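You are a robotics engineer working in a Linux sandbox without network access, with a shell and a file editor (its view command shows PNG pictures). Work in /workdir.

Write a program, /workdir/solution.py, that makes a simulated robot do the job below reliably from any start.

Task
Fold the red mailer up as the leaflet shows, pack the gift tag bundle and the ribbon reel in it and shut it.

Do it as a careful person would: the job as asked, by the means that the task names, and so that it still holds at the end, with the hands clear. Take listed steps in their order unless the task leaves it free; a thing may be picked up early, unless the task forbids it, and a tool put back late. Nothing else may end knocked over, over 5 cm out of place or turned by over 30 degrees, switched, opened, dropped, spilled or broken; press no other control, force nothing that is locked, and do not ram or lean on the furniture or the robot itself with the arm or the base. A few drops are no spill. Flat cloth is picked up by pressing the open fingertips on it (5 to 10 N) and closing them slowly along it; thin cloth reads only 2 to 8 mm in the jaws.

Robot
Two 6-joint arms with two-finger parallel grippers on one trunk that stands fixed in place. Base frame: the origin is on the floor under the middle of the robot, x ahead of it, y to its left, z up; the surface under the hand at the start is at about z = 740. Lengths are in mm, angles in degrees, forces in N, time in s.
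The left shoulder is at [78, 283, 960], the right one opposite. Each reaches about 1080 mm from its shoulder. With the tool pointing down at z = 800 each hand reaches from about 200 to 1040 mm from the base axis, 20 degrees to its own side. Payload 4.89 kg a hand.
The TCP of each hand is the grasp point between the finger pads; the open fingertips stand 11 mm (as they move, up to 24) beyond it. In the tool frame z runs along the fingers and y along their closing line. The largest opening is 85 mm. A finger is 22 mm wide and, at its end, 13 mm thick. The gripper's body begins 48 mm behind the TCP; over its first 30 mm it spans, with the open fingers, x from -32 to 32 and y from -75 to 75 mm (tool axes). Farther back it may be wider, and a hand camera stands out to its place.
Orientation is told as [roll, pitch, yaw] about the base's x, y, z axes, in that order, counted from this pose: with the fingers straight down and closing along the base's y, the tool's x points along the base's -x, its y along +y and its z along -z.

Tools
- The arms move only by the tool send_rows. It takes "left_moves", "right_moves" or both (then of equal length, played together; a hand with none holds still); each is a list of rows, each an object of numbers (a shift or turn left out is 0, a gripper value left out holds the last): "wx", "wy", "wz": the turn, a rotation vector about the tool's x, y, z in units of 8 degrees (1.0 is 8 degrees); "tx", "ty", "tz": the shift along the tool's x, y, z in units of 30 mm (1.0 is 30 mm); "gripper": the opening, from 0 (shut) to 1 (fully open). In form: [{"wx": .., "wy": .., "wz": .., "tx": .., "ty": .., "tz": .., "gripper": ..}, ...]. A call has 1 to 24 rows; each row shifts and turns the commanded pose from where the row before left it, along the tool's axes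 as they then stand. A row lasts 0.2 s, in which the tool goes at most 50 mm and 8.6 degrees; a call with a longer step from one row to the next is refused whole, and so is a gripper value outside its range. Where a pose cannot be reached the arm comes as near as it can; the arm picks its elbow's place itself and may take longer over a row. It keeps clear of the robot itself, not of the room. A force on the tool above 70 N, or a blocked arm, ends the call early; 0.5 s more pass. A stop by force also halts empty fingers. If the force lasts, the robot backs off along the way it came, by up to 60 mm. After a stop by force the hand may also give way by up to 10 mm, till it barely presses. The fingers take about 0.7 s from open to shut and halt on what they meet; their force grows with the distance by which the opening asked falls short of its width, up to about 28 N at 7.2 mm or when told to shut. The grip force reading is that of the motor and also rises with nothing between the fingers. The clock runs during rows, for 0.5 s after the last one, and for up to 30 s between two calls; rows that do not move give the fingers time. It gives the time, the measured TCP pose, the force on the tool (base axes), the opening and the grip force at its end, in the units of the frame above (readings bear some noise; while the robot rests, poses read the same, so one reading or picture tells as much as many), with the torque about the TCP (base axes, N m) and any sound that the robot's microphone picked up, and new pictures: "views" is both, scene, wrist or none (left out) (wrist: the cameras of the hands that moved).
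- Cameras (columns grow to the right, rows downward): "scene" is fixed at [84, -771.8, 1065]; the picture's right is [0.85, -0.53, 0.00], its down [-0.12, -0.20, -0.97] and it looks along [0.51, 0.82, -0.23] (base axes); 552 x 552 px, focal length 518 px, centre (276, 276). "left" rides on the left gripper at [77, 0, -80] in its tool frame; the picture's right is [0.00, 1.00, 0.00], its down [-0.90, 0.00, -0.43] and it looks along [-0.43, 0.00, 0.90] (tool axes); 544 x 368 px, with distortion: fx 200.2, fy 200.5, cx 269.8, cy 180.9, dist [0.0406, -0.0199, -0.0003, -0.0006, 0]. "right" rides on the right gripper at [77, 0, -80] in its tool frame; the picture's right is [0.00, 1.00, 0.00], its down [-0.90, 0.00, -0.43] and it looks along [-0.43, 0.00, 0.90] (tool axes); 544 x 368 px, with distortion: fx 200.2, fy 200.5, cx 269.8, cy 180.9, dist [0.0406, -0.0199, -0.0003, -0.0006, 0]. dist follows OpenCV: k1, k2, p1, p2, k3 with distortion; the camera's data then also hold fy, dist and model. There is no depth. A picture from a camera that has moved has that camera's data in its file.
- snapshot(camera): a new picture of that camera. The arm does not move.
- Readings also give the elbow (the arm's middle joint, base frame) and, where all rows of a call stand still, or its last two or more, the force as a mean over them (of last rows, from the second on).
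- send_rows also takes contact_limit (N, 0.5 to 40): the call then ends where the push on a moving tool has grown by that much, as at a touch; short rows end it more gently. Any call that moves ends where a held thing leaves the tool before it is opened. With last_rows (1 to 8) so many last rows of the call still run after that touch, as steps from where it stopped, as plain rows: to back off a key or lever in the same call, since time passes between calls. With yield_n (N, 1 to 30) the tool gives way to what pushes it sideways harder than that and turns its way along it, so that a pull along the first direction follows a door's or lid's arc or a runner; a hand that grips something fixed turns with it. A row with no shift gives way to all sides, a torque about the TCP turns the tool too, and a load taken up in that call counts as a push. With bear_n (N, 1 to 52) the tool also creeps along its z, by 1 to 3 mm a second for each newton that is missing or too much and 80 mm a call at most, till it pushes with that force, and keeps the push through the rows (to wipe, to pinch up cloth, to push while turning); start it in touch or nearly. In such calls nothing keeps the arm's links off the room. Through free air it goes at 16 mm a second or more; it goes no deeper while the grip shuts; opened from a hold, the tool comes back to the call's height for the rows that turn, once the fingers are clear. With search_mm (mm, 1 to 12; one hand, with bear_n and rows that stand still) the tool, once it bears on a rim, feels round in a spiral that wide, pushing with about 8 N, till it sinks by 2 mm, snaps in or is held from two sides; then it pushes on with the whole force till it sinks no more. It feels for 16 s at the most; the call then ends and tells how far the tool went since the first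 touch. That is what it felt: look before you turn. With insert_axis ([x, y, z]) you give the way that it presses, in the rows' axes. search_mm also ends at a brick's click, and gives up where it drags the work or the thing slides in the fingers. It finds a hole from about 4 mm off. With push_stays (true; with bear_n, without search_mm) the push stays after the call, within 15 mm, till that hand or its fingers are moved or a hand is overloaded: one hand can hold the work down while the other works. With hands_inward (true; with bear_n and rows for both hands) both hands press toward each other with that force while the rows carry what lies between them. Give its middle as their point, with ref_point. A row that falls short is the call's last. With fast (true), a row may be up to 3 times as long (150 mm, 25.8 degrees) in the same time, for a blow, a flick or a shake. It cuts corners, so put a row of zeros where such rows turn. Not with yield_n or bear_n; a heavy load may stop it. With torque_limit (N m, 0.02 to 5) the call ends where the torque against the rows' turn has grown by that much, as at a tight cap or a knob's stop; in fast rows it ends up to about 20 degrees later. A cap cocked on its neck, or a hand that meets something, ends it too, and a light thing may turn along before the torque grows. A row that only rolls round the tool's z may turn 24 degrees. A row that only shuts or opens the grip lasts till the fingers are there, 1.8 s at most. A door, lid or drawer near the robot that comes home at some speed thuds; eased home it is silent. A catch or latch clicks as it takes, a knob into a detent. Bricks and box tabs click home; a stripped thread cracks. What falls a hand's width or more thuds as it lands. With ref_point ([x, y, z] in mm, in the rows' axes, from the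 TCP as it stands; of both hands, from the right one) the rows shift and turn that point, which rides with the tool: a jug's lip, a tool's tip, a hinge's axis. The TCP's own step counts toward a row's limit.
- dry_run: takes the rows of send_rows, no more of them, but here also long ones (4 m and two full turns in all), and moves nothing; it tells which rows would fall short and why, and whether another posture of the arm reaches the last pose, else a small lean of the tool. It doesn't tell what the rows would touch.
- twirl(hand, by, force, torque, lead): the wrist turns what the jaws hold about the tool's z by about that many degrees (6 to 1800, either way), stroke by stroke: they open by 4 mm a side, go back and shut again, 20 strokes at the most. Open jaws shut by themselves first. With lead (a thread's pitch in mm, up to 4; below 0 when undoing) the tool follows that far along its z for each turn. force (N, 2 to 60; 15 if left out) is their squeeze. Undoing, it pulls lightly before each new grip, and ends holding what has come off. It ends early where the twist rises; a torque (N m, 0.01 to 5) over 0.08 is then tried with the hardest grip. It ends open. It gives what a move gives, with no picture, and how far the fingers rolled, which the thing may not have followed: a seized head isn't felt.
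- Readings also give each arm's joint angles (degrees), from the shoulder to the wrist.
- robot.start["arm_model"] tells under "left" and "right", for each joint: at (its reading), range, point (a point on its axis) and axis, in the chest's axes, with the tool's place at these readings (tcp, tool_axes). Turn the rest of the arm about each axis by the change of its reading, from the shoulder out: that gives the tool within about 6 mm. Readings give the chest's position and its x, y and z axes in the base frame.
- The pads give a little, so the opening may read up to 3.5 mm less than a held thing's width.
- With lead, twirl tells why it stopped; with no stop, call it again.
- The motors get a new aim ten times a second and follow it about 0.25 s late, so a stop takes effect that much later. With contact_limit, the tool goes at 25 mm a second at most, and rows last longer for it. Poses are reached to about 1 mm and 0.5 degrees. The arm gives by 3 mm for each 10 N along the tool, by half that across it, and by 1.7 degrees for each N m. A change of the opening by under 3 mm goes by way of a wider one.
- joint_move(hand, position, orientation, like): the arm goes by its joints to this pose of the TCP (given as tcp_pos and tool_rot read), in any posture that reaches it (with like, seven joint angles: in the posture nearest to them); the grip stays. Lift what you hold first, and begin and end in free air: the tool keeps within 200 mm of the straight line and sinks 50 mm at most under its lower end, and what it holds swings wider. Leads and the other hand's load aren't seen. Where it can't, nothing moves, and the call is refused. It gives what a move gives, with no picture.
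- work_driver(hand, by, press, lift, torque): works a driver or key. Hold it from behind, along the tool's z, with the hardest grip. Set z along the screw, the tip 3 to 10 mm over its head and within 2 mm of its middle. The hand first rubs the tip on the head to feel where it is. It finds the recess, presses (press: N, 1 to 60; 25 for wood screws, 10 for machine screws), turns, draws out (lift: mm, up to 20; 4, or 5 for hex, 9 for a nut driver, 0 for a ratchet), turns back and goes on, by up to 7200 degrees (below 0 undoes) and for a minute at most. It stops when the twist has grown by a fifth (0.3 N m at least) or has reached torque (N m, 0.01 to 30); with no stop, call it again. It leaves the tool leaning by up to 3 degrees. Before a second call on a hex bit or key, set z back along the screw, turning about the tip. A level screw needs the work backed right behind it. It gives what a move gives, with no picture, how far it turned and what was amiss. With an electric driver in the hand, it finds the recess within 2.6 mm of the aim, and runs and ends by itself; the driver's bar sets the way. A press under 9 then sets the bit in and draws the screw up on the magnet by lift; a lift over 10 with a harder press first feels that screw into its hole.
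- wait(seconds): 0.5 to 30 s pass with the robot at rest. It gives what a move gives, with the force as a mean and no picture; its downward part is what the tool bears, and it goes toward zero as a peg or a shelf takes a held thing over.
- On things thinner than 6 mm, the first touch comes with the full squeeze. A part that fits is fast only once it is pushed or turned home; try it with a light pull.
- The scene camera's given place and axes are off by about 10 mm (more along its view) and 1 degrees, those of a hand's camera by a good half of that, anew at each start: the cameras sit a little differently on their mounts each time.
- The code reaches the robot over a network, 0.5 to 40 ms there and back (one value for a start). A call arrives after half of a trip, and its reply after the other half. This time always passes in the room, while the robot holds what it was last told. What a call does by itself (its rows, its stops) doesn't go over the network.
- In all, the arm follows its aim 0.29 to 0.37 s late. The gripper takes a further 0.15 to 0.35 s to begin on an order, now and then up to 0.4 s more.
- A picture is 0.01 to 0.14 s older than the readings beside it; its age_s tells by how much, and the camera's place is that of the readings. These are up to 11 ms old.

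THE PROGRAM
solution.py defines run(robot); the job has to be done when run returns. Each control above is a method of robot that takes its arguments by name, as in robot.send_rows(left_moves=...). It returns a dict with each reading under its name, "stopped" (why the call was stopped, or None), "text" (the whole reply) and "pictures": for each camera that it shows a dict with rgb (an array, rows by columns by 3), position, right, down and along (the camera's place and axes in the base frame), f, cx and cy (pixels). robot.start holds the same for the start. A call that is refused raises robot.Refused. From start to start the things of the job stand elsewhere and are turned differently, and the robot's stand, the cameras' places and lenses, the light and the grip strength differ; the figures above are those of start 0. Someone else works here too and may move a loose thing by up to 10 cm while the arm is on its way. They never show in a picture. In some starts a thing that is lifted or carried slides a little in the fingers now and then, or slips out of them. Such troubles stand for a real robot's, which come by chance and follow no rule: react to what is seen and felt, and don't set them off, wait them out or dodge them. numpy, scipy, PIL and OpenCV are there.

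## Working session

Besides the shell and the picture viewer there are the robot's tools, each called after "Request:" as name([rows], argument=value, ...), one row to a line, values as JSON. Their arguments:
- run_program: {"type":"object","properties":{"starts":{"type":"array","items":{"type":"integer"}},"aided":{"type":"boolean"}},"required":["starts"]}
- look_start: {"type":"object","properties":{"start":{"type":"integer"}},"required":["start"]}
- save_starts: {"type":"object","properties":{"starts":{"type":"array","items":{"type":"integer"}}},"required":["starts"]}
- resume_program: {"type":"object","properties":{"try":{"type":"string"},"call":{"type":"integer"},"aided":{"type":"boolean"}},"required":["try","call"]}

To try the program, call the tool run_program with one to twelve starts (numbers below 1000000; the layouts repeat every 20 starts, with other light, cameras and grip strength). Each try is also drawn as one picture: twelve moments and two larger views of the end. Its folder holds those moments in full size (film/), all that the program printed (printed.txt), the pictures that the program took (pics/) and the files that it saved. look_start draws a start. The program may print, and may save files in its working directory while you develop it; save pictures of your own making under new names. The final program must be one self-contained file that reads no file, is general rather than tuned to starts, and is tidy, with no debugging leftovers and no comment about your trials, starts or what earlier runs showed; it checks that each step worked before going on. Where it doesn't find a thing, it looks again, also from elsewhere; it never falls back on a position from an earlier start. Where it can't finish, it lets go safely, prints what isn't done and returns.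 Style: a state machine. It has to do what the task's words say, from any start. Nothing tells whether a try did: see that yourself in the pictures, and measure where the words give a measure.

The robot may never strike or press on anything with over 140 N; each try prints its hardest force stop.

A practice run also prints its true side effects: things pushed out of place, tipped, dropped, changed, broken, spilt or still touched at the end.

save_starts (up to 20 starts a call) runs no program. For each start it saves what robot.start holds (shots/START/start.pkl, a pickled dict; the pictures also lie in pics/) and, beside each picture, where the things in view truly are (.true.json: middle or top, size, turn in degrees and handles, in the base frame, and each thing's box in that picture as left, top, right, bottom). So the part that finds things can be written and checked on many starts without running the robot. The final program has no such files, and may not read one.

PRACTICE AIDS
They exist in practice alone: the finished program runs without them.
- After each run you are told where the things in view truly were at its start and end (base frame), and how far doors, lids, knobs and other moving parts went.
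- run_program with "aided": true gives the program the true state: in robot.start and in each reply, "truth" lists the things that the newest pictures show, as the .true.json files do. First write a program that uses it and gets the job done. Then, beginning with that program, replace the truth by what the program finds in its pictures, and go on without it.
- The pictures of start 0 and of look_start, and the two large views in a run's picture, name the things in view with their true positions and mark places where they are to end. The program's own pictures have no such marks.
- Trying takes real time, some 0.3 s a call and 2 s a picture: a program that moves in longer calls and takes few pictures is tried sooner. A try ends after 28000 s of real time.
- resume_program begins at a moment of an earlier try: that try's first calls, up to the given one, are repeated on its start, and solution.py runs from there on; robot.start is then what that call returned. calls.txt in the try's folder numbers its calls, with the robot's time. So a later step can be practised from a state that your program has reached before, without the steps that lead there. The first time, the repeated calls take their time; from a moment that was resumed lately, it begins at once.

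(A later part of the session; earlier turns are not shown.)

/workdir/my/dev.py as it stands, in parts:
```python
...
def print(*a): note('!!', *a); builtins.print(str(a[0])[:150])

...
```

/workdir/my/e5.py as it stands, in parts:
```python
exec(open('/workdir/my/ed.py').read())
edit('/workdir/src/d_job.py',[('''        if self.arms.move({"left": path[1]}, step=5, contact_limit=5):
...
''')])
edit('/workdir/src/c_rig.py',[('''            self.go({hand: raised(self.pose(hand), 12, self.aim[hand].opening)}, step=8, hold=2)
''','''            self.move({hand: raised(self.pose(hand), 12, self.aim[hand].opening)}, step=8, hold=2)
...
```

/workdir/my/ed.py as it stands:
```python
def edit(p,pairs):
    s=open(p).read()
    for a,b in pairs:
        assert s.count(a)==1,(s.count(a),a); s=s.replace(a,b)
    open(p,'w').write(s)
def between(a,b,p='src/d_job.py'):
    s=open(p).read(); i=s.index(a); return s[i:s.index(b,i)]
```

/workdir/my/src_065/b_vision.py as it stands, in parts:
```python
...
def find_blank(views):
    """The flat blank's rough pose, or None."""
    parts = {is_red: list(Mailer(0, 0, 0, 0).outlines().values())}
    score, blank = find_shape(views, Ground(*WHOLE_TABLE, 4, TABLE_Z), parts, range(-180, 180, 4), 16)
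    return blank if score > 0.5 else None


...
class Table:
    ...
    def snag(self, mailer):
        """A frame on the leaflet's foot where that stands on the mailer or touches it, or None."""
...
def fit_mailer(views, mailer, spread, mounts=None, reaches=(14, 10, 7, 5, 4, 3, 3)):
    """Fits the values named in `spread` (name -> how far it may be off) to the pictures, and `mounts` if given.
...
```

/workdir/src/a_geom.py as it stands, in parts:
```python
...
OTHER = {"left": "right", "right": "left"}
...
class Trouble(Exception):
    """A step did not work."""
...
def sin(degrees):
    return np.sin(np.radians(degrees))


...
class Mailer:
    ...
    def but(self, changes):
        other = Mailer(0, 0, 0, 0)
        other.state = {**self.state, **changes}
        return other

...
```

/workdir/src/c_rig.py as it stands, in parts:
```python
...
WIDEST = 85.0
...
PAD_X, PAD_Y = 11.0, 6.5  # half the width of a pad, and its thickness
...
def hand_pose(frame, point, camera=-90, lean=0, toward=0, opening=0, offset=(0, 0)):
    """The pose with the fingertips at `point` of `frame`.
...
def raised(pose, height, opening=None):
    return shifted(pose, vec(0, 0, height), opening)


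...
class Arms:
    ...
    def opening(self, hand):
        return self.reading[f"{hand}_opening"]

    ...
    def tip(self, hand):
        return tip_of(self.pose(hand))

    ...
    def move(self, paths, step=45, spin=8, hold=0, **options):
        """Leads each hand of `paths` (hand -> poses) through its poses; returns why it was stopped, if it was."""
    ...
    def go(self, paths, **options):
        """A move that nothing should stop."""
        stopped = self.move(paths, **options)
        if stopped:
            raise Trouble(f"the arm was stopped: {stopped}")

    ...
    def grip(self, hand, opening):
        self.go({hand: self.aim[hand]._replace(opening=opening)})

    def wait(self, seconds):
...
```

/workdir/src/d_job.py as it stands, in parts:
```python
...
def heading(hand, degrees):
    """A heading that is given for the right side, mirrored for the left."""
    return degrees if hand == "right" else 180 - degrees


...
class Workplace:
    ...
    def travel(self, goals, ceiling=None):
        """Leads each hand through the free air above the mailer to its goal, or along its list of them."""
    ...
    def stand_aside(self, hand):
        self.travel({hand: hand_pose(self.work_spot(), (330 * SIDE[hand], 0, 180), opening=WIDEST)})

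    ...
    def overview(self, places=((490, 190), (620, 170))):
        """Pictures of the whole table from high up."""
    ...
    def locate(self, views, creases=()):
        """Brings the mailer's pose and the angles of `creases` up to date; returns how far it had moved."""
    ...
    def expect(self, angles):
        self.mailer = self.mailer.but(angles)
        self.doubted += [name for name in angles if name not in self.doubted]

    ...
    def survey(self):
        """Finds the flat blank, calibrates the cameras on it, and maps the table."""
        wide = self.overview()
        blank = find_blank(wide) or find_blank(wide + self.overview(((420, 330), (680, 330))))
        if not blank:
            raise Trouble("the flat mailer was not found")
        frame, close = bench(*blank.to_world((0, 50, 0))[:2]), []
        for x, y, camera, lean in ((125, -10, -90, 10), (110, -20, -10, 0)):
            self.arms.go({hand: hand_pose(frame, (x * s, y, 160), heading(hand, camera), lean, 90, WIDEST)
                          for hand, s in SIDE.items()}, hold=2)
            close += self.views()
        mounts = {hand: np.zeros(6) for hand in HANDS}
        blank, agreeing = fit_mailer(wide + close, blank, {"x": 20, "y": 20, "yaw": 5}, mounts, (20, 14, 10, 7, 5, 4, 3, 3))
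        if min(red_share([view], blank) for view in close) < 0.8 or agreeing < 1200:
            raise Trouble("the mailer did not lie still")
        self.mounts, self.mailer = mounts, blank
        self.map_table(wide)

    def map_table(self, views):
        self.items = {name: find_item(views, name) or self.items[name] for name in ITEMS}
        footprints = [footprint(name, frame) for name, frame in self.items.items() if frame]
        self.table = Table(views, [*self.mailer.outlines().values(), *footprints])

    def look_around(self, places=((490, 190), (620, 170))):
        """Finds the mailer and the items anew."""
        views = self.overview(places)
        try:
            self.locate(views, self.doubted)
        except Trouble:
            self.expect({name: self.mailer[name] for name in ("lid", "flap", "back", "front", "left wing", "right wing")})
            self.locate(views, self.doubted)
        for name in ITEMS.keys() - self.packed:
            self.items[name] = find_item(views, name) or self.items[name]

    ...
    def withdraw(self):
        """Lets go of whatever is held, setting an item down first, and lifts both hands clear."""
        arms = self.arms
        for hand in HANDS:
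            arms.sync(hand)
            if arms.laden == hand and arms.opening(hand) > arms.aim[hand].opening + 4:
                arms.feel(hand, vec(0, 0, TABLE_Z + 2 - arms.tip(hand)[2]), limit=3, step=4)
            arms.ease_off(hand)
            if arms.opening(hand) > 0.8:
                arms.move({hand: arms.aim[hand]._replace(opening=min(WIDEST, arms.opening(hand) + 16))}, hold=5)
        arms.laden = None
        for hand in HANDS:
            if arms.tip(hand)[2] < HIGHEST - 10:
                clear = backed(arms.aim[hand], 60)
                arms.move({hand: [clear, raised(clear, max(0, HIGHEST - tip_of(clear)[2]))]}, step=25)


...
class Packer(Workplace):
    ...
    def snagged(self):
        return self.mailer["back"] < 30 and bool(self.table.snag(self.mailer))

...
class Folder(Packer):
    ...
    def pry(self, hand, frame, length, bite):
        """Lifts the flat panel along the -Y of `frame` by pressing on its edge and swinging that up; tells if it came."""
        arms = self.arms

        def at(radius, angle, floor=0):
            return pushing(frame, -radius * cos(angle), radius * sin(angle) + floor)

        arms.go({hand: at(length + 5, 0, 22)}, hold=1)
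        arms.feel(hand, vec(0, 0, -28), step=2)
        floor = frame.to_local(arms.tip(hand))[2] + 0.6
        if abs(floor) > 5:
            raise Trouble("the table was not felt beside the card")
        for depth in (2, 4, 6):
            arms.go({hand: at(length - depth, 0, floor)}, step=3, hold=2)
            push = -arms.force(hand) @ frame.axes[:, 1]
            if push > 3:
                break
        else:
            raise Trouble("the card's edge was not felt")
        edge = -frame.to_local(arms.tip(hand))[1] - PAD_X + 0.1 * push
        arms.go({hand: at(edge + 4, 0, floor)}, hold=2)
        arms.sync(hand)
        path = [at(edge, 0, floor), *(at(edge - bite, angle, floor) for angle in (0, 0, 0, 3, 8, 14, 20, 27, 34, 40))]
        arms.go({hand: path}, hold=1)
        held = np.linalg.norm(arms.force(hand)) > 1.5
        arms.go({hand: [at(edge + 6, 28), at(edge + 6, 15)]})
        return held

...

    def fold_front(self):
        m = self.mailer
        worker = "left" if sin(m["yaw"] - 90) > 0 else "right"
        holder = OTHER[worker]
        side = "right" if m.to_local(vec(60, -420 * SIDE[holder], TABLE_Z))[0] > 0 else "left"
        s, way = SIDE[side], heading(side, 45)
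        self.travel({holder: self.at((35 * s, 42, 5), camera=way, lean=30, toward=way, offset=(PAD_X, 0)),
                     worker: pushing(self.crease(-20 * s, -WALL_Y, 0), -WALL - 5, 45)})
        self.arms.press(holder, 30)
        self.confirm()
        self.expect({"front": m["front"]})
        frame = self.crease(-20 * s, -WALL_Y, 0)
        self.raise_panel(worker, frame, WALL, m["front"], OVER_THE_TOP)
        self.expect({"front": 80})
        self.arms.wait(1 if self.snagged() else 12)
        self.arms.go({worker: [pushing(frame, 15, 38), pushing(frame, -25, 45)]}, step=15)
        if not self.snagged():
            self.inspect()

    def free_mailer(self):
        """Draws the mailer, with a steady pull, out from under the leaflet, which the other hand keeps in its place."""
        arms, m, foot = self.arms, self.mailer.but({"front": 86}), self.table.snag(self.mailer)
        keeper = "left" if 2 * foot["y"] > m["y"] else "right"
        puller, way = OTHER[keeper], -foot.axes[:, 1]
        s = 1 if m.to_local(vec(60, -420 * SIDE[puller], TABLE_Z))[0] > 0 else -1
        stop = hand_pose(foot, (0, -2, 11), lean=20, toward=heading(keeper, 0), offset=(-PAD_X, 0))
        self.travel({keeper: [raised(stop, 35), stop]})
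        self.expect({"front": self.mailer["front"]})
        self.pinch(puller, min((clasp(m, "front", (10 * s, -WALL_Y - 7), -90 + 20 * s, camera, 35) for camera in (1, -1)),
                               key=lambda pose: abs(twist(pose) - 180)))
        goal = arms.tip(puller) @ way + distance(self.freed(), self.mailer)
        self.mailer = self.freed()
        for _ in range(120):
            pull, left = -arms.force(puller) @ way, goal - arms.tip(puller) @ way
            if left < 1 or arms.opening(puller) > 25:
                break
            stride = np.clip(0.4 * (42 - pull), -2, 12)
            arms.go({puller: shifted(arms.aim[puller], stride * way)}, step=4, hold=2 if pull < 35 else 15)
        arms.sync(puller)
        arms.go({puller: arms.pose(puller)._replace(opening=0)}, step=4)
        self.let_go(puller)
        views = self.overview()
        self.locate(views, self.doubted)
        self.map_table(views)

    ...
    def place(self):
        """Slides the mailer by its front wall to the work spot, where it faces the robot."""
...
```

View /workdir/my/a.png

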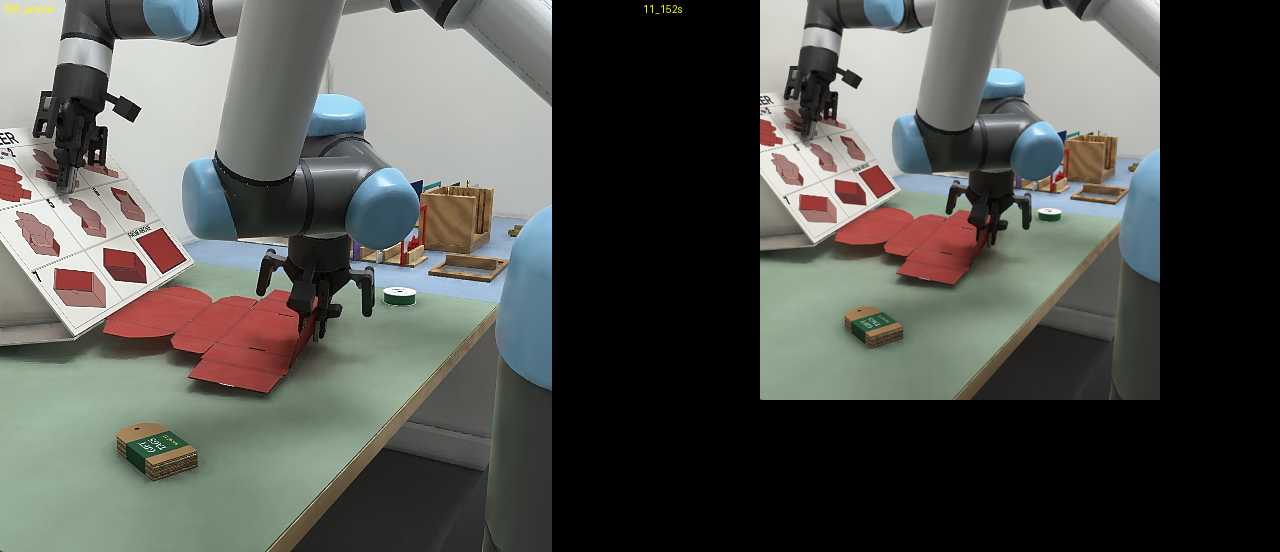

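```bash
cd /workdir && grep -n "out of reach" runs/066_start139/log.txt | cut -c1-330; ./L 066_start139 165 215 | cut -c1-170; echo; ./L 066_start165 240 300 | cut -c1-170; grep -l "out of reach" runs/0[56]*/log.txt
```

```text
174:#183 443s grip<click_tab L(-37,-59,33.2)o35 [left hand out of reach, approached as far as the arm can: row 1 (row 1: the arm can't take that pose from this posture; short by 0.0 mm and ] M[483, 3, 741, -88, 0]
175:!! roll_side right: the arm was stopped: left hand out of reach, approached as far as the arm can: row 1 (row 1: the arm can't take that pose from this posture; short by 0.0 mm and 3.0 degrees)
#165 395s pry<raise_panel R(209,-29,-0.3)o0 F(4.3,0.4,-0.1)
#166 396s pry<raise_panel R(212,-30,-0.5)o0
#167 399s pry<raise_panel R(196,-29,37.2)o0 F(5.0,0.7,2.9) RT=14 RI=27 M[468, 3, 741, -89, 0]
#168 400s pry<raise_panel R(211,-30,16.8)o0 RT=-0 RI=8 M[468, 1, 741, -89, 0]
#169 405s raise_panel<crease_inner R(113,-30,7.5)o0 F(0.6,0.3,1.3) RT=17 RI=156
#170 407s raise_panel<crease_inner R(113,-30,7.6)o0
#171 409s crease_inner<roll_side R(181,-30,75.7)o0 RT=6 RI=87
#172 413s travel<lift_outer R(140,-12,28.6)o36
#173 415s grip<shut_on_card R(140,-12,27.2)o2 RI=89
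#174 419s lift_outer<roll_side R(128,-11,51.0)o2 RO=24 RI=80
#175 420s grip<let_go R(128,-11,51.7)o30
#176 421s let_go<lift_outer R(114,-12,94.3)o30
#177 425s travel<turn_side_in R(141,-2,36.5)o85 RO=22
#178 428s turn_side_in<roll_side R(48,-4,74.3)o85 RO=89
#179 431s turn_side_in<roll_side R(67,-4,58.7)o37
#180 436s turn_side_in<roll_side R(78,-4,26.8)o7 F(2.5,1.0,4.8) RFE=90 RO=90 RT=49 RI=128
#181 437s turn_side_in<roll_side R(78,-4,26.8)o7 F(3.9,1.3,3.5)
#182 440s click_tab<roll_side R(79,13,24.3)o8 F(-6.3,-13.2,9.2) RT=54 RI=126 M[476, 4, 741, -85, 0]
#183 443s grip<click_tab L(-37,-59,33.2)o35 [left hand out of reach, approached as far as the arm can: row 1 (row 1: the arm can't take that pose from this posture; short
!! roll_side right: the arm was stopped: left hand out of reach, approached as far as the arm can: row 1 (row 1: the arm can't take that pose from this posture; short by 
== recover at call 183
#184 445s withdraw<recover L(-39,-60,35.0)o51 back=80
#185 448s withdraw<recover R(71,14,24.2)o23 RT=39 RI=120 M[483, -5, 741, -88, 0]
#186 450s withdraw<recover L(-74,-75,245.0)o51
#187 453s withdraw<recover R(52,25,244.1)o23 RT=34 RI=114 M[424, -33, 916, -78, 37]
#188 457s travel<overview L(-236,163,328.4)o85 R(121,27,329.5)o85 lid=-1 back=75 RO=50 RT=27 RI=85 RBE=86 M[420, -88, 741, -68, 0]
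#191 459s travel<overview L(-164,282,328.8)o85 R(151,156,328.5)o85
   locate #193 moved 131.9 share 0.97 0.04 err(-0.4,0.8,-0.2) lid:4/-1 RBE:100/86 RT:40/27 RI:72/85
   find reel [ 678. -247.] -90 err [1. 1.] False
   find bundle [498. 332.] -45 err [ 1. -2.] 4
#194 467s travel<inspect L(-78,130,240.8)o85 R(116,-46,240.6)o85
   locate #196 moved 0.6 share 0.96 0.02 err(0.1,1.0,-0.2) lid:4/-1 RBE:100/86 RT:38/27 RI:75/85
== place at call 196
#197 473s travel<stand_aside L(-371,196,179.1)o85
#198 478s travel<approach R(1,-56,75.5)o40
   locate #200 moved 2.2 share 0.99 0.00 err(-1.0,-0.0,-0.7) lid:4/-1 RBE:100/86 RT:38/27 RI:75/85
#201 480s approach<pinch R(-2,-53,26.4)o40
#202 482s grip<shut_on_card R(-1,-53,24.8)o2
#203 486s place R(-1,-53,25.3)o2 M[463, -1, 741, -90, 0]
#204 487s grip<let_go R(-1,-53,26.9)o40
#205 488s let_go<place R(-1,-57,76.9)o40
#206 493s travel<inspect L(-121,88,240.9)o85 R(124,-0,240.8)o85
#207 494s travel<inspect L(-121,88,240.8)o85 R(124,-1,240.7)o85
   locate #209 moved 2.9 share 0.97 0.02 err(0.3,0.8,0.4) lid:4/-1 RBE:100/86 RT:38/27 RI:75/85
== roll_side right at call 209
#210 498s travel<approach L(-64,-59,76.8)o35
   locate #212 moved 0.5 share 0.99 0.01 err(0.1,0.9,0.3) lid:4/-1 RBE:100/86 RT:38/27 RI:75/85
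#213 500s approach<pinch L(-39,-51,31.5)o35
#214 502s grip<shut_on_card L(-39,-53,30.5)o2 M[465, -1, 741, -90, 0]
#215 506s travel<turn_side_in R(141,-5,37.4)o85

#240 550s click_tab<roll_side R(79,30,20.0)o6 M[440, 5, 746, -88, 2]
#241 551s grip<click_tab R(78,31,20.4)o26 lid=-0 M[440, 4, 741, -89, 0]
#242 552s click_tab<roll_side L(-64,-59,77.3)o35 R(78,-19,69.5)o26
#243 556s travel<inspect L(-118,89,246.1)o85 R(125,-3,243.4)o85
   locate #245 moved 4.7 share 0.98 0.00 err(-1.6,2.2,1.0) LFE:84/88 LBE:79/84 RBE:83/89 RT:56/87 RI:85/92
== roll_side left at call 245
#246 562s travel<approach R(64,-55,75.9)o36
   locate #248 moved 3.5 share 0.98 0.00 err(-4.7,1.2,0.8) LFE:84/88 LBE:79/84 RBE:83/89
#249 564s approach<pinch R(37,-51,31.4)o36
#250 566s grip<shut_on_card R(36,-53,30.5)o2 M[442, 5, 741, -88, 0]
#251 569s travel<crease_inner L(-218,-30,43.9)o0 RT=87
   locate #253 moved 1.6 share 0.98 0.00 err(-4.2,0.8,-0.3) lid:4/-0 LFE:84/88 LBE:79/84 RBE:83/89
#254 570s pry<raise_panel L(-219,-28,21.4)o0
#255 574s feel<pry L(-219,-27,-0.3)o0 STOP
#256 576s pry<raise_panel L(-211,-28,-0.4)o0
#257 577s pry<raise_panel L(-210,-29,-0.4)o0
#258 578s pry<raise_panel L(-209,-28,-0.1)o0 F(-1.7,0.0,-0.0)
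!! roll_side left: the card's edge was not felt
== recover at call 258
#259 580s withdraw<recover R(35,-53,30.5)o18
#260 583s withdraw<recover L(-208,-30,244.1)o0
#261 586s withdraw<recover R(63,-58,245.8)o18
#262 590s travel<overview L(-184,53,329.2)o85 R(196,41,329.0)o85
#265 593s travel<overview L(-158,182,331.4)o85 R(181,171,332.1)o85
   locate #267 moved 8.1 share 0.99 0.00 err(1.4,3.6,0.5) LFE:84/88 LBE:79/84 RBE:83/89
   find bundle [456. 293.] -90 err [ 2. -2.] 1
   find reel [ 435. -370.] -90 err [6. 2.] False
#268 600s travel<inspect L(-116,100,242.6)o85 R(124,0,242.3)o85
   locate #270 moved 2.9 share 0.98 0.00 err(-1.0,2.1,0.6) LFE:84/88 LBE:79/84 LI:5/1 RBE:83/89
== roll_side left at call 270
#271 605s travel<approach R(65,-55,76.2)o34
   locate #273 moved 4.0 share 0.98 0.00 err(-4.6,1.0,0.4) LFE:84/88 LBE:79/84 LI:5/1 RBE:83/89
#274 608s approach<pinch R(35,-52,30.9)o34
#275 609s grip<shut_on_card R(35,-53,30.1)o2
#276 612s travel<crease_inner L(-218,-27,42.5)o0
   locate #278 moved 1.0 share 0.99 0.00 err(-4.0,0.6,-0.3) lid:4/-0 LFE:84/88 LBE:79/84 LI:5/1 RBE:83/89
#279 614s pry<raise_panel L(-219,-29,22.1)o0
#280 618s feel<pry L(-219,-29,-0.4)o0 STOP
#281 619s pry<raise_panel L(-212,-28,-0.3)o0
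#282 621s pry<raise_panel L(-210,-29,-0.5)o0
#283 622s pry<raise_panel L(-209,-29,-0.3)o0 F(-2.3,0.5,-0.3)
!! roll_side left: the card's edge was not felt
== recover at call 283
#284 624s withdraw<recover R(32,-53,30.1)o18 M[443, 3, 741, -87, 0]
#285 627s withdraw<recover L(-208,-29,246.4)o0
#286 630s withdraw<recover R(61,-57,243.5)o18
#287 634s travel<overview L(-185,57,329.9)o85 R(195,36,328.7)o85
#290 637s travel<overview L(-158,186,329.2)o85 R(182,169,331.3)o85
   locate #292 moved 8.1 share 0.99 0.00 err(1.0,4.0,0.4) lid:4/-0 LFE:84/88 LBE:79/84 RBE:83/89
   find bundle [456. 293.] -90 err [ 2. -2.] 1
   find reel [ 435. -373.] -90 err [ 6. -1.] False
#293 644s travel<inspect L(-113,101,243.8)o85 R(127,-4,241.6)o85
   locate #295 moved 2.4 share 0.98 0.00 err(-0.9,2.7,0.4) lid:4/-0 LFE:84/88 LBE:79/84 LI:5/1 RBE:83/89
== roll_side left at call 295
#296 649s travel<approach R(65,-51,76.1)o35
   locate #298 moved 3.9 share 0.98 0.00 err(-4.5,1.5,0.4) lid:4/-0 LFE:84/88 LBE:79/84 LI:5/1 RBE:83/89
#299 652s approach<pinch R(37,-52,31.0)o35
#300 653s grip<shut_on_card R(36,-53,30.0)o2
runs/050_start78/log.txt
runs/054_start78/log.txt
runs/057_start68/log.txt
runs/058_start80/log.txt
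runs/058_start85/log.txt
runs/058_start87/log.txt
runs/058_start96/log.txt
runs/066_start139/log.txt
runs/066_start145/log.txt
```

```bash
cd /workdir && grep -h "!!.*out of reach" runs/0[56]*/log.txt | cut -c1-330; echo; grep -h "^#.*out of reach" runs/0[56]*/log.txt | cut -c1-110; echo; python3 - <<'E'
import re,glob,collections
# bias of the pose at each pry, and how many depth steps it took
rows=[]
for f in sorted(glob.glob('runs/06[1-6]*/log.txt')):
    L=open(f).read().split('\n')
    for i,l in enumerate(L):
        if 'travel<crease_inner' in l:
            m=re.search(r'err\(([-\d.]+),([-\d.]+)',L[i+1])
            if m: rows.append((float(m[1]),f.split('/')[1],l.split()[3][0]))
import numpy as np
e=np.array([r[0] for r in rows]); print(len(e),e.mean(),e.std(),np.percentile(e,[0,2,10,50,90,98,100]))
print([r for r in rows if abs(r[0])>2.5])
E
```

```text
!! fold_ears left: the arm was stopped: left hand out of reach, approached as far as the arm can: row 10 (row 10: joint 6 at its end (1 is at the shoulder); short by 9.0 mm and 4.0 degrees)
!! fold_ears left: the arm was stopped: left hand out of reach, approached as far as the arm can: row 21 (row 21: the arm would meet the robot's body; short by 9.0 mm and 0.0 degrees)
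!! roll_side right: the arm was stopped: right hand out of reach, approached as far as the arm can: row 15 (row 15: the arm would meet the robot's body; short by 29.0 mm and 0.0 degrees)
!! roll_side right: the arm was stopped: right hand out of reach, approached as far as the arm can: row 14 (row 14: the arm would meet the robot's body; short by 7.0 mm and 0.0 degrees)
!! roll_side right: the arm was stopped: right hand out of reach, approached as far as the arm can: row 14 (row 14: the arm would meet the robot's body; short by 5.0 mm and 0.0 degrees)
!! roll_side right: the arm was stopped: right hand out of reach, approached as far as the arm can: row 15 (row 15: the arm would meet the robot's body; short by 30.0 mm and 0.0 degrees)
!! free_mailer: the arm was stopped: left hand out of reach, approached as far as the arm can: row 1 (row 1: the arm can't take that pose from this posture; short by 0.0 mm and 4.0 degrees)
!! crease_flap: the arm was stopped: right hand out of reach, approached as far as the arm can: row 17 (row 17: joint 4 at its end (1 is at the shoulder); short by 2.0 mm and 4.0 degrees)
!! roll_side right: the arm was stopped: left hand out of reach, approached as far as the arm can: row 1 (row 1: the arm can't take that pose from this posture; short by 0.0 mm and 3.0 degrees)
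!! free_mailer: the arm was stopped: left hand out of reach, approached as far as the arm can: row 1 (row 1: the arm can't take that pose from this posture; short by 0.0 mm and 4.0 degrees)

#114 279s travel<fe L(-158,-42,233.6)o85 [left hand out of reach, approached as far as the arm can: row 10 (ro
#119 289s travel<fe L(-150,-83,87.4)o0 [left hand out of reach, approached as far as the arm can: row 21 (row 
#194 462s travel<turn_side_in R(141,-4,64.5)o85 F(1.2,-0.1,-0.6) [right hand out of reach, approached as far a
#197 467s withdraw<recover R(141,-4,64.4)o85 [right hand out of reach, approached as far as the arm can: row 1
#212 491s travel<turn_side_in R(142,-4,74.6)o85 [right hand out of reach, approached as far as the arm can: ro
#215 496s withdraw<recover R(145,-4,77.1)o85 [right hand out of reach, approached as far as the arm can: row 1
#230 520s travel<turn_side_in R(142,-4,71.9)o85 [right hand out of reach, approached as far as the arm can: ro
#233 526s withdraw<recover R(146,-4,76.3)o85 [right hand out of reach, approached as far as the arm can: row 1
#248 550s travel<turn_side_in R(142,-1,67.7)o85 [right hand out of reach, approached as far as the arm can: ro
#251 556s withdraw<recover R(143,-1,68.7)o85 [right hand out of reach, approached as far as the arm can: row 1
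#382 932s crease_flap R(1,-27,132.9)o2 STOP:stopped in row 18 (right hand): the arm was blocked; the commanded
#386 939s withdraw<recover R(1,-62,127.8)o16 [right hand out of reach, approached as far as the arm can: row 2
#130 298s grip<let_go L(-12,-82,21.6)o36 F(0.0,3.6,2.2) [left hand out of reach, approached as far as the arm 
#367 869s withdraw<recover R(-2,-35,130.5)o16 [right hand out of reach, approached as far as the arm can: row 
#364 845s crease_flap R(-1,-26,134.0)o2 [right hand out of reach, approached as far as the arm can: row 17 (ro
#369 853s withdraw<recover R(0,-36,132.9)o16 [right hand out of reach, approached as far as the arm can: row 1
#183 443s grip<click_tab L(-37,-59,33.2)o35 [left hand out of reach, approached as far as the arm can: row 1 (
#82 168s grip<let_go L(-9,-81,19.1)o35 F(0.4,2.6,2.0) [left hand out of reach, approached as far as the arm ca

88 -0.06477272727272729 0.9411115010656371 [-4.2   -4.026 -0.8    0.     0.7    1.104  2.   ]
[(-4.2, '066_start165', 'L'), (-4.0, '066_start165', 'L'), (-4.1, '066_start165', 'L')]
```

```bash
cd /workdir && cat my/ed.py && python3 - <<'E'
exec(open('my/ed.py').read())
edit('src/c_rig.py',[('''        self.go({hand: self.aim[hand]._replace(opening=opening)})
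''','''        """Opens or shuts the fingers; a hand that is bent off its pose by what it holds does not count as stopped."""
        if self.move({hand: self.aim[hand]._replace(opening=opening)}) and self.reading["stopped"]:
            raise Trouble(f"the fingers were stopped: {self.reading['stopped']}")
''')])
edit('src/d_job.py',[
('''        """Finds the flat blank, calibrates the cameras on it, and maps the table."""
        wide = self.overview()
        blank = find_blank(wide) or find_blank(wide + self.overview(((420, 330), (680, 330))))
        if not blank:
            raise Trouble("the flat mailer was not found")
        frame, close''','''        """Finds the flat blank, calibrates the cameras on it, and maps the table."""
        wide = self.overview()
        blank = find_blank(wide) or find_blank(wide + self.overview(((420, 330), (680, 330))))
        if not blank:
            raise Trouble("the flat mailer was not found")
        self.calibrate(wide, blank)
        self.map_table(wide)

    def calibrate(self, wide, blank):
        """Finds how the cameras sit on the hands, from the views `wide` and closer ones of the blank."""
        frame, close'''),
('''        blank, agreeing = fit_mailer(wide + close, blank, {"x": 20, "y": 20, "yaw": 5}, mounts, (20, 14, 10, 7, 5, 4, 3, 3))
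''','''        spread = {"x": 20, "y": 20, "yaw": 5, **dict.fromkeys(self.doubted, 5)}
        blank, agreeing = fit_mailer(wide + close, blank, spread, mounts, (20, 14, 10, 7, 5, 4, 3, 3))
'''),
('''        self.mounts, self.mailer = mounts, blank
        self.map_table(wide)
''','''        self.mounts, self.mailer = mounts, blank
'''),
('''._replace(opening=min(WIDEST, arms.opening(hand) + 16))}''','''._replace(opening=np.clip(arms.opening(hand) + 16, 45, WIDEST))}'''),
('''        for depth in (2, 4, 6):''','''        for depth in (2, 4, 6, 8):'''),
('''        worker = "left" if sin(m["yaw"] - 90) > 0 else "right"
        holder = OTHER[worker]
''','''        holder = self.keeper() if self.snagged() else "right" if sin(m["yaw"] - 90) > 0 else "left"
        worker = OTHER[holder]
'''),
('''    def fold_front(self):
''','''    def keeper(self):
        """The hand that gets at the leaflet where that stands on the mailer."""
        return "left" if 2 * self.table.snag(self.mailer)["y"] > self.mailer["y"] else "right"

    def fold_front(self):
'''),
('''        """Draws the mailer, with a steady pull, out from under the leaflet, which the other hand keeps in its place."""
        arms, m, foot = self.arms, self.mailer.but({"front": 86}), self.table.snag(self.mailer)
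        keeper = "left" if 2 * foot["y"] > m["y"] else "right"
''','''        """Draws the mailer, with a steady pull, out from under the leaflet, which the other hand keeps in its place.

        That hand leaves the mailer only once it is gripped, so that it cannot slide farther under."""
        arms, m, foot, keeper = self.arms, self.mailer.but({"front": 86}), self.table.snag(self.mailer), self.keeper()
'''),
('''        stop = hand_pose(foot, (0, -2, 11), lean=20, toward=heading(keeper, 0), offset=(-PAD_X, 0))
        self.travel({keeper: [raised(stop, 35), stop]})
        self.expect({"front": self.mailer["front"]})
''','''        if keeper not in arms.pressing:
            self.stand_aside(keeper)
        self.expect({"front": self.mailer["front"]})
'''),
('''        goal = arms.tip(puller) @ way + distance''','''        stop = hand_pose(foot, (0, -2, 11), lean=20, toward=heading(keeper, 0), offset=(-PAD_X, 0))
        self.travel({keeper: [raised(stop, 35), stop]})
        goal = arms.tip(puller) @ way + distance'''),
('''        self.locate(views, self.doubted)
        self.map_table(views)
''','''        self.locate(views, self.doubted)
        self.map_table(views)
        self.calibrate(views, self.mailer)
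'''),
])
E
./b.py stop=raise_wing
```

```text
def edit(p,pairs):
    s=open(p).read()
    for a,b in pairs:
        assert s.count(a)==1,(s.count(a),a); s=s.replace(a,b)
    open(p,'w').write(s)
def between(a,b,p='src/d_job.py'):
    s=open(p).read(); i=s.index(a); return s[i:s.index(b,i)]
```

Request:
run_program(starts=[145,165,85,5,25,45,65,105,125,140,80,100], aided=true)

```text
start 145: the program ran to its end; ended at 147 s after 82 calls; force stops 0; side effects: none; picture: runs/068_start145/film.png
truly, at the start (base frame, mm): red mailer middle [516.0, -96.0, 741.0], turned -88.0 degrees; gift tag bundle middle [454.0, 215.0, 748.0], turned -24.0 degrees; red mailer inside top [520.0, -96.0, 742.0], turned -88.0 degrees; ribbon reel middle [391.0, -355.0, 749.0], turned 78.0 degrees; red mailer left inner wall middle [509.0, 74.0, 741.0], turned to 0.3 degrees (shut 90.0, open 0.0); red mailer left wall top middle [510.0, 44.0, 741.0], turned to 0.2 degrees (shut 90.0, open 0.0); red mailer left outer wall middle [511.0, 13.0, 741.0], turned to -0.6 degrees (shut 90.0, open 0.0); red mailer left back ear middle [589.0, 7.0, 742.0], turned to -0.0 degrees (shut 90.0, open 0.0); red mailer right lid wing middle [678.0, -183.0, 742.0], turned to -0.0 degrees (shut 90.0, open 0.0); red mailer right inner wall middle [523.0, -267.0, 741.0], turned to 0.0 degrees (shut 90.0, open 0.0); red mailer right back ear middle [598.0, -194.0, 741.0], turned to 0.4 degrees (shut 90.0, open 0.0); mailer leaflet middle [849.0, -128.0, 873.0], turned -82.0 degrees; red mailer left front ear middle [434.0, 1.0, 742.0], turned to -0.0 degrees (shut 90.0, open 0.0); red mailer right wall top middle [521.0, -236.0, 741.0], turned to 0.0 degrees (shut 90.0, open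 0.0); red mailer left lid wing middle [671.0, 4.0, 742.0], turned to -0.0 degrees (shut 90.0, open 0.0); red mailer right outer wall middle [520.0, -206.0, 741.0], turned to 0.3 degrees (shut 90.0, open 0.0)
truly, at the end (base frame, mm): red mailer middle [416.0, 1.0, 741.0], turned -90.0 degrees; gift tag bundle middle [453.0, 295.0, 748.0], turned -1.0 degrees; red mailer inside top [420.0, 1.0, 742.0], turned -90.0 degrees; ribbon reel middle [391.0, -355.0, 749.0], turned 78.0 degrees; red mailer right front ear middle [359.0, -100.0, 767.0], turned to -0.4 degrees (shut 90.0, open 0.0); red mailer right wall top middle [416.0, -140.0, 741.0], turned to 0.0 degrees (shut 90.0, open 0.0); red mailer right outer wall middle [416.0, -109.0, 741.0], turned to 0.3 degrees (shut 90.0, open 0.0); red mailer left back ear middle [494.0, 101.0, 741.0], turned to 0.2 degrees (shut 90.0, open 0.0); red mailer right inner wall middle [416.0, -170.0, 741.0], turned to 0.1 degrees (shut 90.0, open 0.0); red mailer left lid wing middle [576.0, 94.0, 741.0], turned to 0.2 degrees (shut 90.0, open 0.0); red mailer right back ear middle [494.0, -100.0, 741.0], turned to 0.7 degrees (shut 90.0, open 0.0); red mailer left outer wall middle [417.0, 110.0, 741.0], turned to 0.2 degrees (shut 90.0, open 0.0); red mailer left wall top middle [417.0, 141.0, 741.0], turned to -0.0 degrees (shut 90.0, open 0.0); red mailer left inner wall middle [417.0, 171.0, 741.0], turned to 0.1 degrees (shut 90.0, open 0.0); red mailer front wall middle [359.0, 1.0, 768.0], turned to 76.6 degrees (shut 90.0, open 0.0); red mailer left front ear middle [359.0, 101.0, 767.0], turned to -0.4 degrees (shut 90.0, open 0.0)
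truly, parts that move: red mailer left inner wall turns from 90 (shut) to 0 (open) degrees: 0.3 at the start, 0.1 to 0.3 on the way, 0.1 at the end; red mailer left wall top turns from 90 (shut) to 0 (open) degrees: 0.2 at the start, -0.1 to 0.2 on the way, -0 at the end; red mailer left outer wall turns from 90 (shut) to 0 (open) degrees: -0.6 at the start, -0.8 to 0.2 on the way, 0.2 at the end; red mailer left back ear turns from 90 (shut) to 0 (open) degrees: -0 at the start, -0 to 0.2 on the way, 0.2 at the end; red mailer right lid wing turns from 90 (shut) to 0 (open) degrees: -0 at the start, -0 to 0.7 on the way, 0.7 at the end; red mailer right inner wall turns from 90 (shut) to 0 (open) degrees: 0 at the start, 0 to 0.1 on the way, 0.1 at the end; red mailer right back ear turns from 90 (shut) to 0 (open) degrees: 0.4 at the start, 0.4 to 0.7 on the way, 0.7 at the end; red mailer left front ear turns from 90 (shut) to 0 (open) degrees: -0 at the start, -9.8 to -0 on the way, -0.4 at the end

start 165: the program ran to its end; ended at 164 s after 94 calls; force stops 0; side effects: none; picture: runs/068_start165/film.png
truly, at the start (base frame, mm): red mailer middle [514.0, -97.0, 741.0], turned -88.0 degrees; gift tag bundle middle [454.0, 215.0, 748.0], turned -24.0 degrees; red mailer inside top [518.0, -97.0, 742.0], turned -88.0 degrees; ribbon reel middle [391.0, -355.0, 749.0], turned 78.0 degrees; red mailer left inner wall middle [507.0, 73.0, 741.0], turned to 0.3 degrees (shut 90.0, open 0.0); red mailer left wall top middle [508.0, 43.0, 741.0], turned to 0.2 degrees (shut 90.0, open 0.0); red mailer left outer wall middle [510.0, 13.0, 742.0], turned to -0.7 degrees (shut 90.0, open 0.0); red mailer left back ear middle [588.0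, 7.0, 742.0], turned to -0.0 degrees (shut 90.0, open 0.0); red mailer right inner wall middle [521.0, -267.0, 741.0], turned to 0.0 degrees (shut 90.0, open 0.0); red mailer left front ear middle [432.0, 0.0, 742.0], turned to -0.0 degrees (shut 90.0, open 0.0); red mailer left lid wing middle [669.0, 3.0, 742.0], turned to -0.0 degrees (shut 90.0, open 0.0); red mailer right wall top middle [520.0, -237.0, 741.0], turned to 0.0 degrees (shut 90.0, open 0.0); red mailer right outer wall middle [519.0, -206.0, 741.0], turned to 0.3 degrees (shut 90.0, open 0.0); red mailer right front ear middle [441.0, -201.0, 741.0], turned to 0.4 degrees (shut 90.0, open 0.0); red mailer back wall middle [594.0, -93.0, 741.0], turned to -0.0 degrees (shut 90.0, open 0.0); red mailer right back ear middle [596.0, -194.0, 741.0], turned to 0.4 degrees (shut 90.0, open 0.0)
truly, at the end (base frame, mm): red mailer middle [413.0, -1.0, 741.0], turned -90.0 degrees; gift tag bundle middle [458.0, 295.0, 748.0], turned 0.0 degrees; red mailer inside top [417.0, -1.0, 742.0], turned -90.0 degrees; ribbon reel middle [391.0, -355.0, 749.0], turned 78.0 degrees; red mailer right front ear middle [357.0, -102.0, 767.0], turned to -0.4 degrees (shut 90.0, open 0.0); red mailer right outer wall middle [414.0, -111.0, 741.0], turned to 0.1 degrees (shut 90.0, open 0.0); red mailer right wall top middle [414.0, -142.0, 741.0], turned to 0.1 degrees (shut 90.0, open 0.0); red mailer left back ear middle [491.0, 100.0, 741.0], turned to 0.1 degrees (shut 90.0, open 0.0); red mailer right inner wall middle [414.0, -172.0, 741.0], turned to 0.1 degrees (shut 90.0, open 0.0); red mailer left lid wing middle [572.0, 93.0, 741.0], turned to 0.1 degrees (shut 90.0, open 0.0); red mailer right back ear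 middle [492.0, -102.0, 741.0], turned to 0.9 degrees (shut 90.0, open 0.0); red mailer left outer wall middle [413.0, 108.0, 741.0], turned to 0.4 degrees (shut 90.0, open 0.0); red mailer left wall top middle [413.0, 139.0, 741.0], turned to -0.0 degrees (shut 90.0, open 0.0); red mailer left inner wall middle [413.0, 169.0, 742.0], turned to -0.0 degrees (shut 90.0, open 0.0); red mailer front wall middle [356.0, -2.0, 768.0], turned to 76.7 degrees (shut 90.0, open 0.0); red mailer back wall middle [493.0, -1.0, 741.0], turned to 0.0 degrees (shut 90.0, open 0.0)
truly, parts that move: red mailer left inner wall turns from 90 (shut) to 0 (open) degrees: 0.3 at the start, -0 to 0.3 on the way, -0 at the end; red mailer left wall top turns from 90 (shut) to 0 (open) degrees: 0.2 at the start, -0.2 to 0.2 on the way, -0 at the end; red mailer left outer wall turns from 90 (shut) to 0 (open) degrees: -0.7 at the start, -0.7 to 0.7 on the way, 0.4 at the end; red mailer left back ear turns from 90 (shut) to 0 (open) degrees: -0 at the start, -0 to 0.1 on the way, 0.1 at the end; red mailer right inner wall turns from 90 (shut) to 0 (open) degrees: 0 at the start, 0 to 0.1 on the way, 0.1 at the end; red mailer left front ear turns from 90 (shut) to 0 (open) degrees: -0 at the start, -10.1 to -0 on the way, -0.4 at the end; red mailer left lid wing turns from 90 (shut) to 0 (open) degrees: -0 at the start, -0.1 to 0.1 on the way, 0.1 at the end; red mailer right wall top turns from 90 (shut) to 0 (open) degrees: 0 at the start, 0 to 0.1 on the way, 0.1 at the end

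start 85: the program ran to its end; ended at 158 s after 91 calls; force stops 0; side effects: none; picture: runs/068_start85/film.png
truly, at the start (base frame, mm): red mailer middle [515.0, -97.0, 741.0], turned -88.0 degrees; gift tag bundle middle [454.0, 215.0, 748.0], turned -24.0 degrees; red mailer inside top [519.0, -96.0, 742.0], turned -88.0 degrees; ribbon reel middle [391.0, -355.0, 749.0], turned 78.0 degrees; red mailer left inner wall middle [508.0, 74.0, 741.0], turned to 0.3 degrees (shut 90.0, open 0.0); red mailer left wall top middle [509.0, 44.0, 741.0], turned to 0.2 degrees (shut 90.0, open 0.0); red mailer left outer wall middle [510.0, 13.0, 742.0], turned to -0.7 degrees (shut 90.0, open 0.0); red mailer left back ear middle [588.0, 7.0, 742.0], turned to -0.0 degrees (shut 90.0, open 0.0); red mailer left lid wing middle [670.0, 4.0, 742.0], turned to -0.0 degrees (shut 90.0, open 0.0); red mailer left front ear middle [433.0, 1.0, 742.0], turned to -0.0 degrees (shut 90.0, open 0.0); red mailer right inner wall middle [522.0, -267.0, 741.0], turned to 0.0 degrees (shut 90.0, open 0.0); red mailer right back ear middle [597.0, -194.0, 741.0], turned to 0.4 degrees (shut 90.0, open 0.0); red mailer right wall top middle [521.0, -237.0, 741.0], turned to 0.0 degrees (shut 90.0, open 0.0); red mailer right lid wing middle [678.0, -184.0, 741.0], turned to -0.0 degrees (shut 90.0, open 0.0); red mailer back wall middle [594.0, -93.0, 741.0], turned to -0.0 degrees (shut 90.0, open 0.0); red mailer right outer wall middle [519.0, -206.0, 741.0], turned to 0.3 degrees (shut 90.0, open 0.0)
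truly, at the end (base frame, mm): red mailer middle [414.0, 0.0, 741.0], turned -90.0 degrees; gift tag bundle middle [451.0, 296.0, 748.0], turned -1.0 degrees; red mailer inside top [418.0, 0.0, 742.0], turned -90.0 degrees; ribbon reel middle [391.0, -355.0, 749.0], turned 78.0 degrees; red mailer right front ear middle [356.0, -100.0, 767.0], turned to -0.7 degrees (shut 90.0, open 0.0); red mailer right wall top middle [413.0, -140.0, 741.0], turned to 0.1 degrees (shut 90.0, open 0.0); red mailer right outer wall middle [414.0, -109.0, 741.0], turned to 0.0 degrees (shut 90.0, open 0.0); red mailer left back ear middle [493.0, 100.0, 741.0], turned to 0.2 degrees (shut 90.0, open 0.0); red mailer right inner wall middle [413.0, -170.0, 741.0], turned to 0.1 degrees (shut 90.0, open 0.0); red mailer left lid wing middle [574.0, 93.0, 741.0], turned to 0.0 degrees (shut 90.0, open 0.0); red mailer right back ear middle [492.0, -101.0, 741.0], turned to 0.3 degrees (shut 90.0, open 0.0); red mailer left outer wall middle [415.0, 110.0, 741.0], turned to 0.1 degrees (shut 90.0, open 0.0); red mailer left wall top middle [415.0, 140.0, 741.0], turned to -0.1 degrees (shut 90.0, open 0.0); red mailer left inner wall middle [416.0, 170.0, 741.0], turned to -0.1 degrees (shut 90.0, open 0.0); red mailer front wall middle [356.0, 1.0, 768.0], turned to 75.4 degrees (shut 90.0, open 0.0); red mailer back wall middle [494.0, 0.0, 741.0], turned to -0.0 degrees (shut 90.0, open 0.0)
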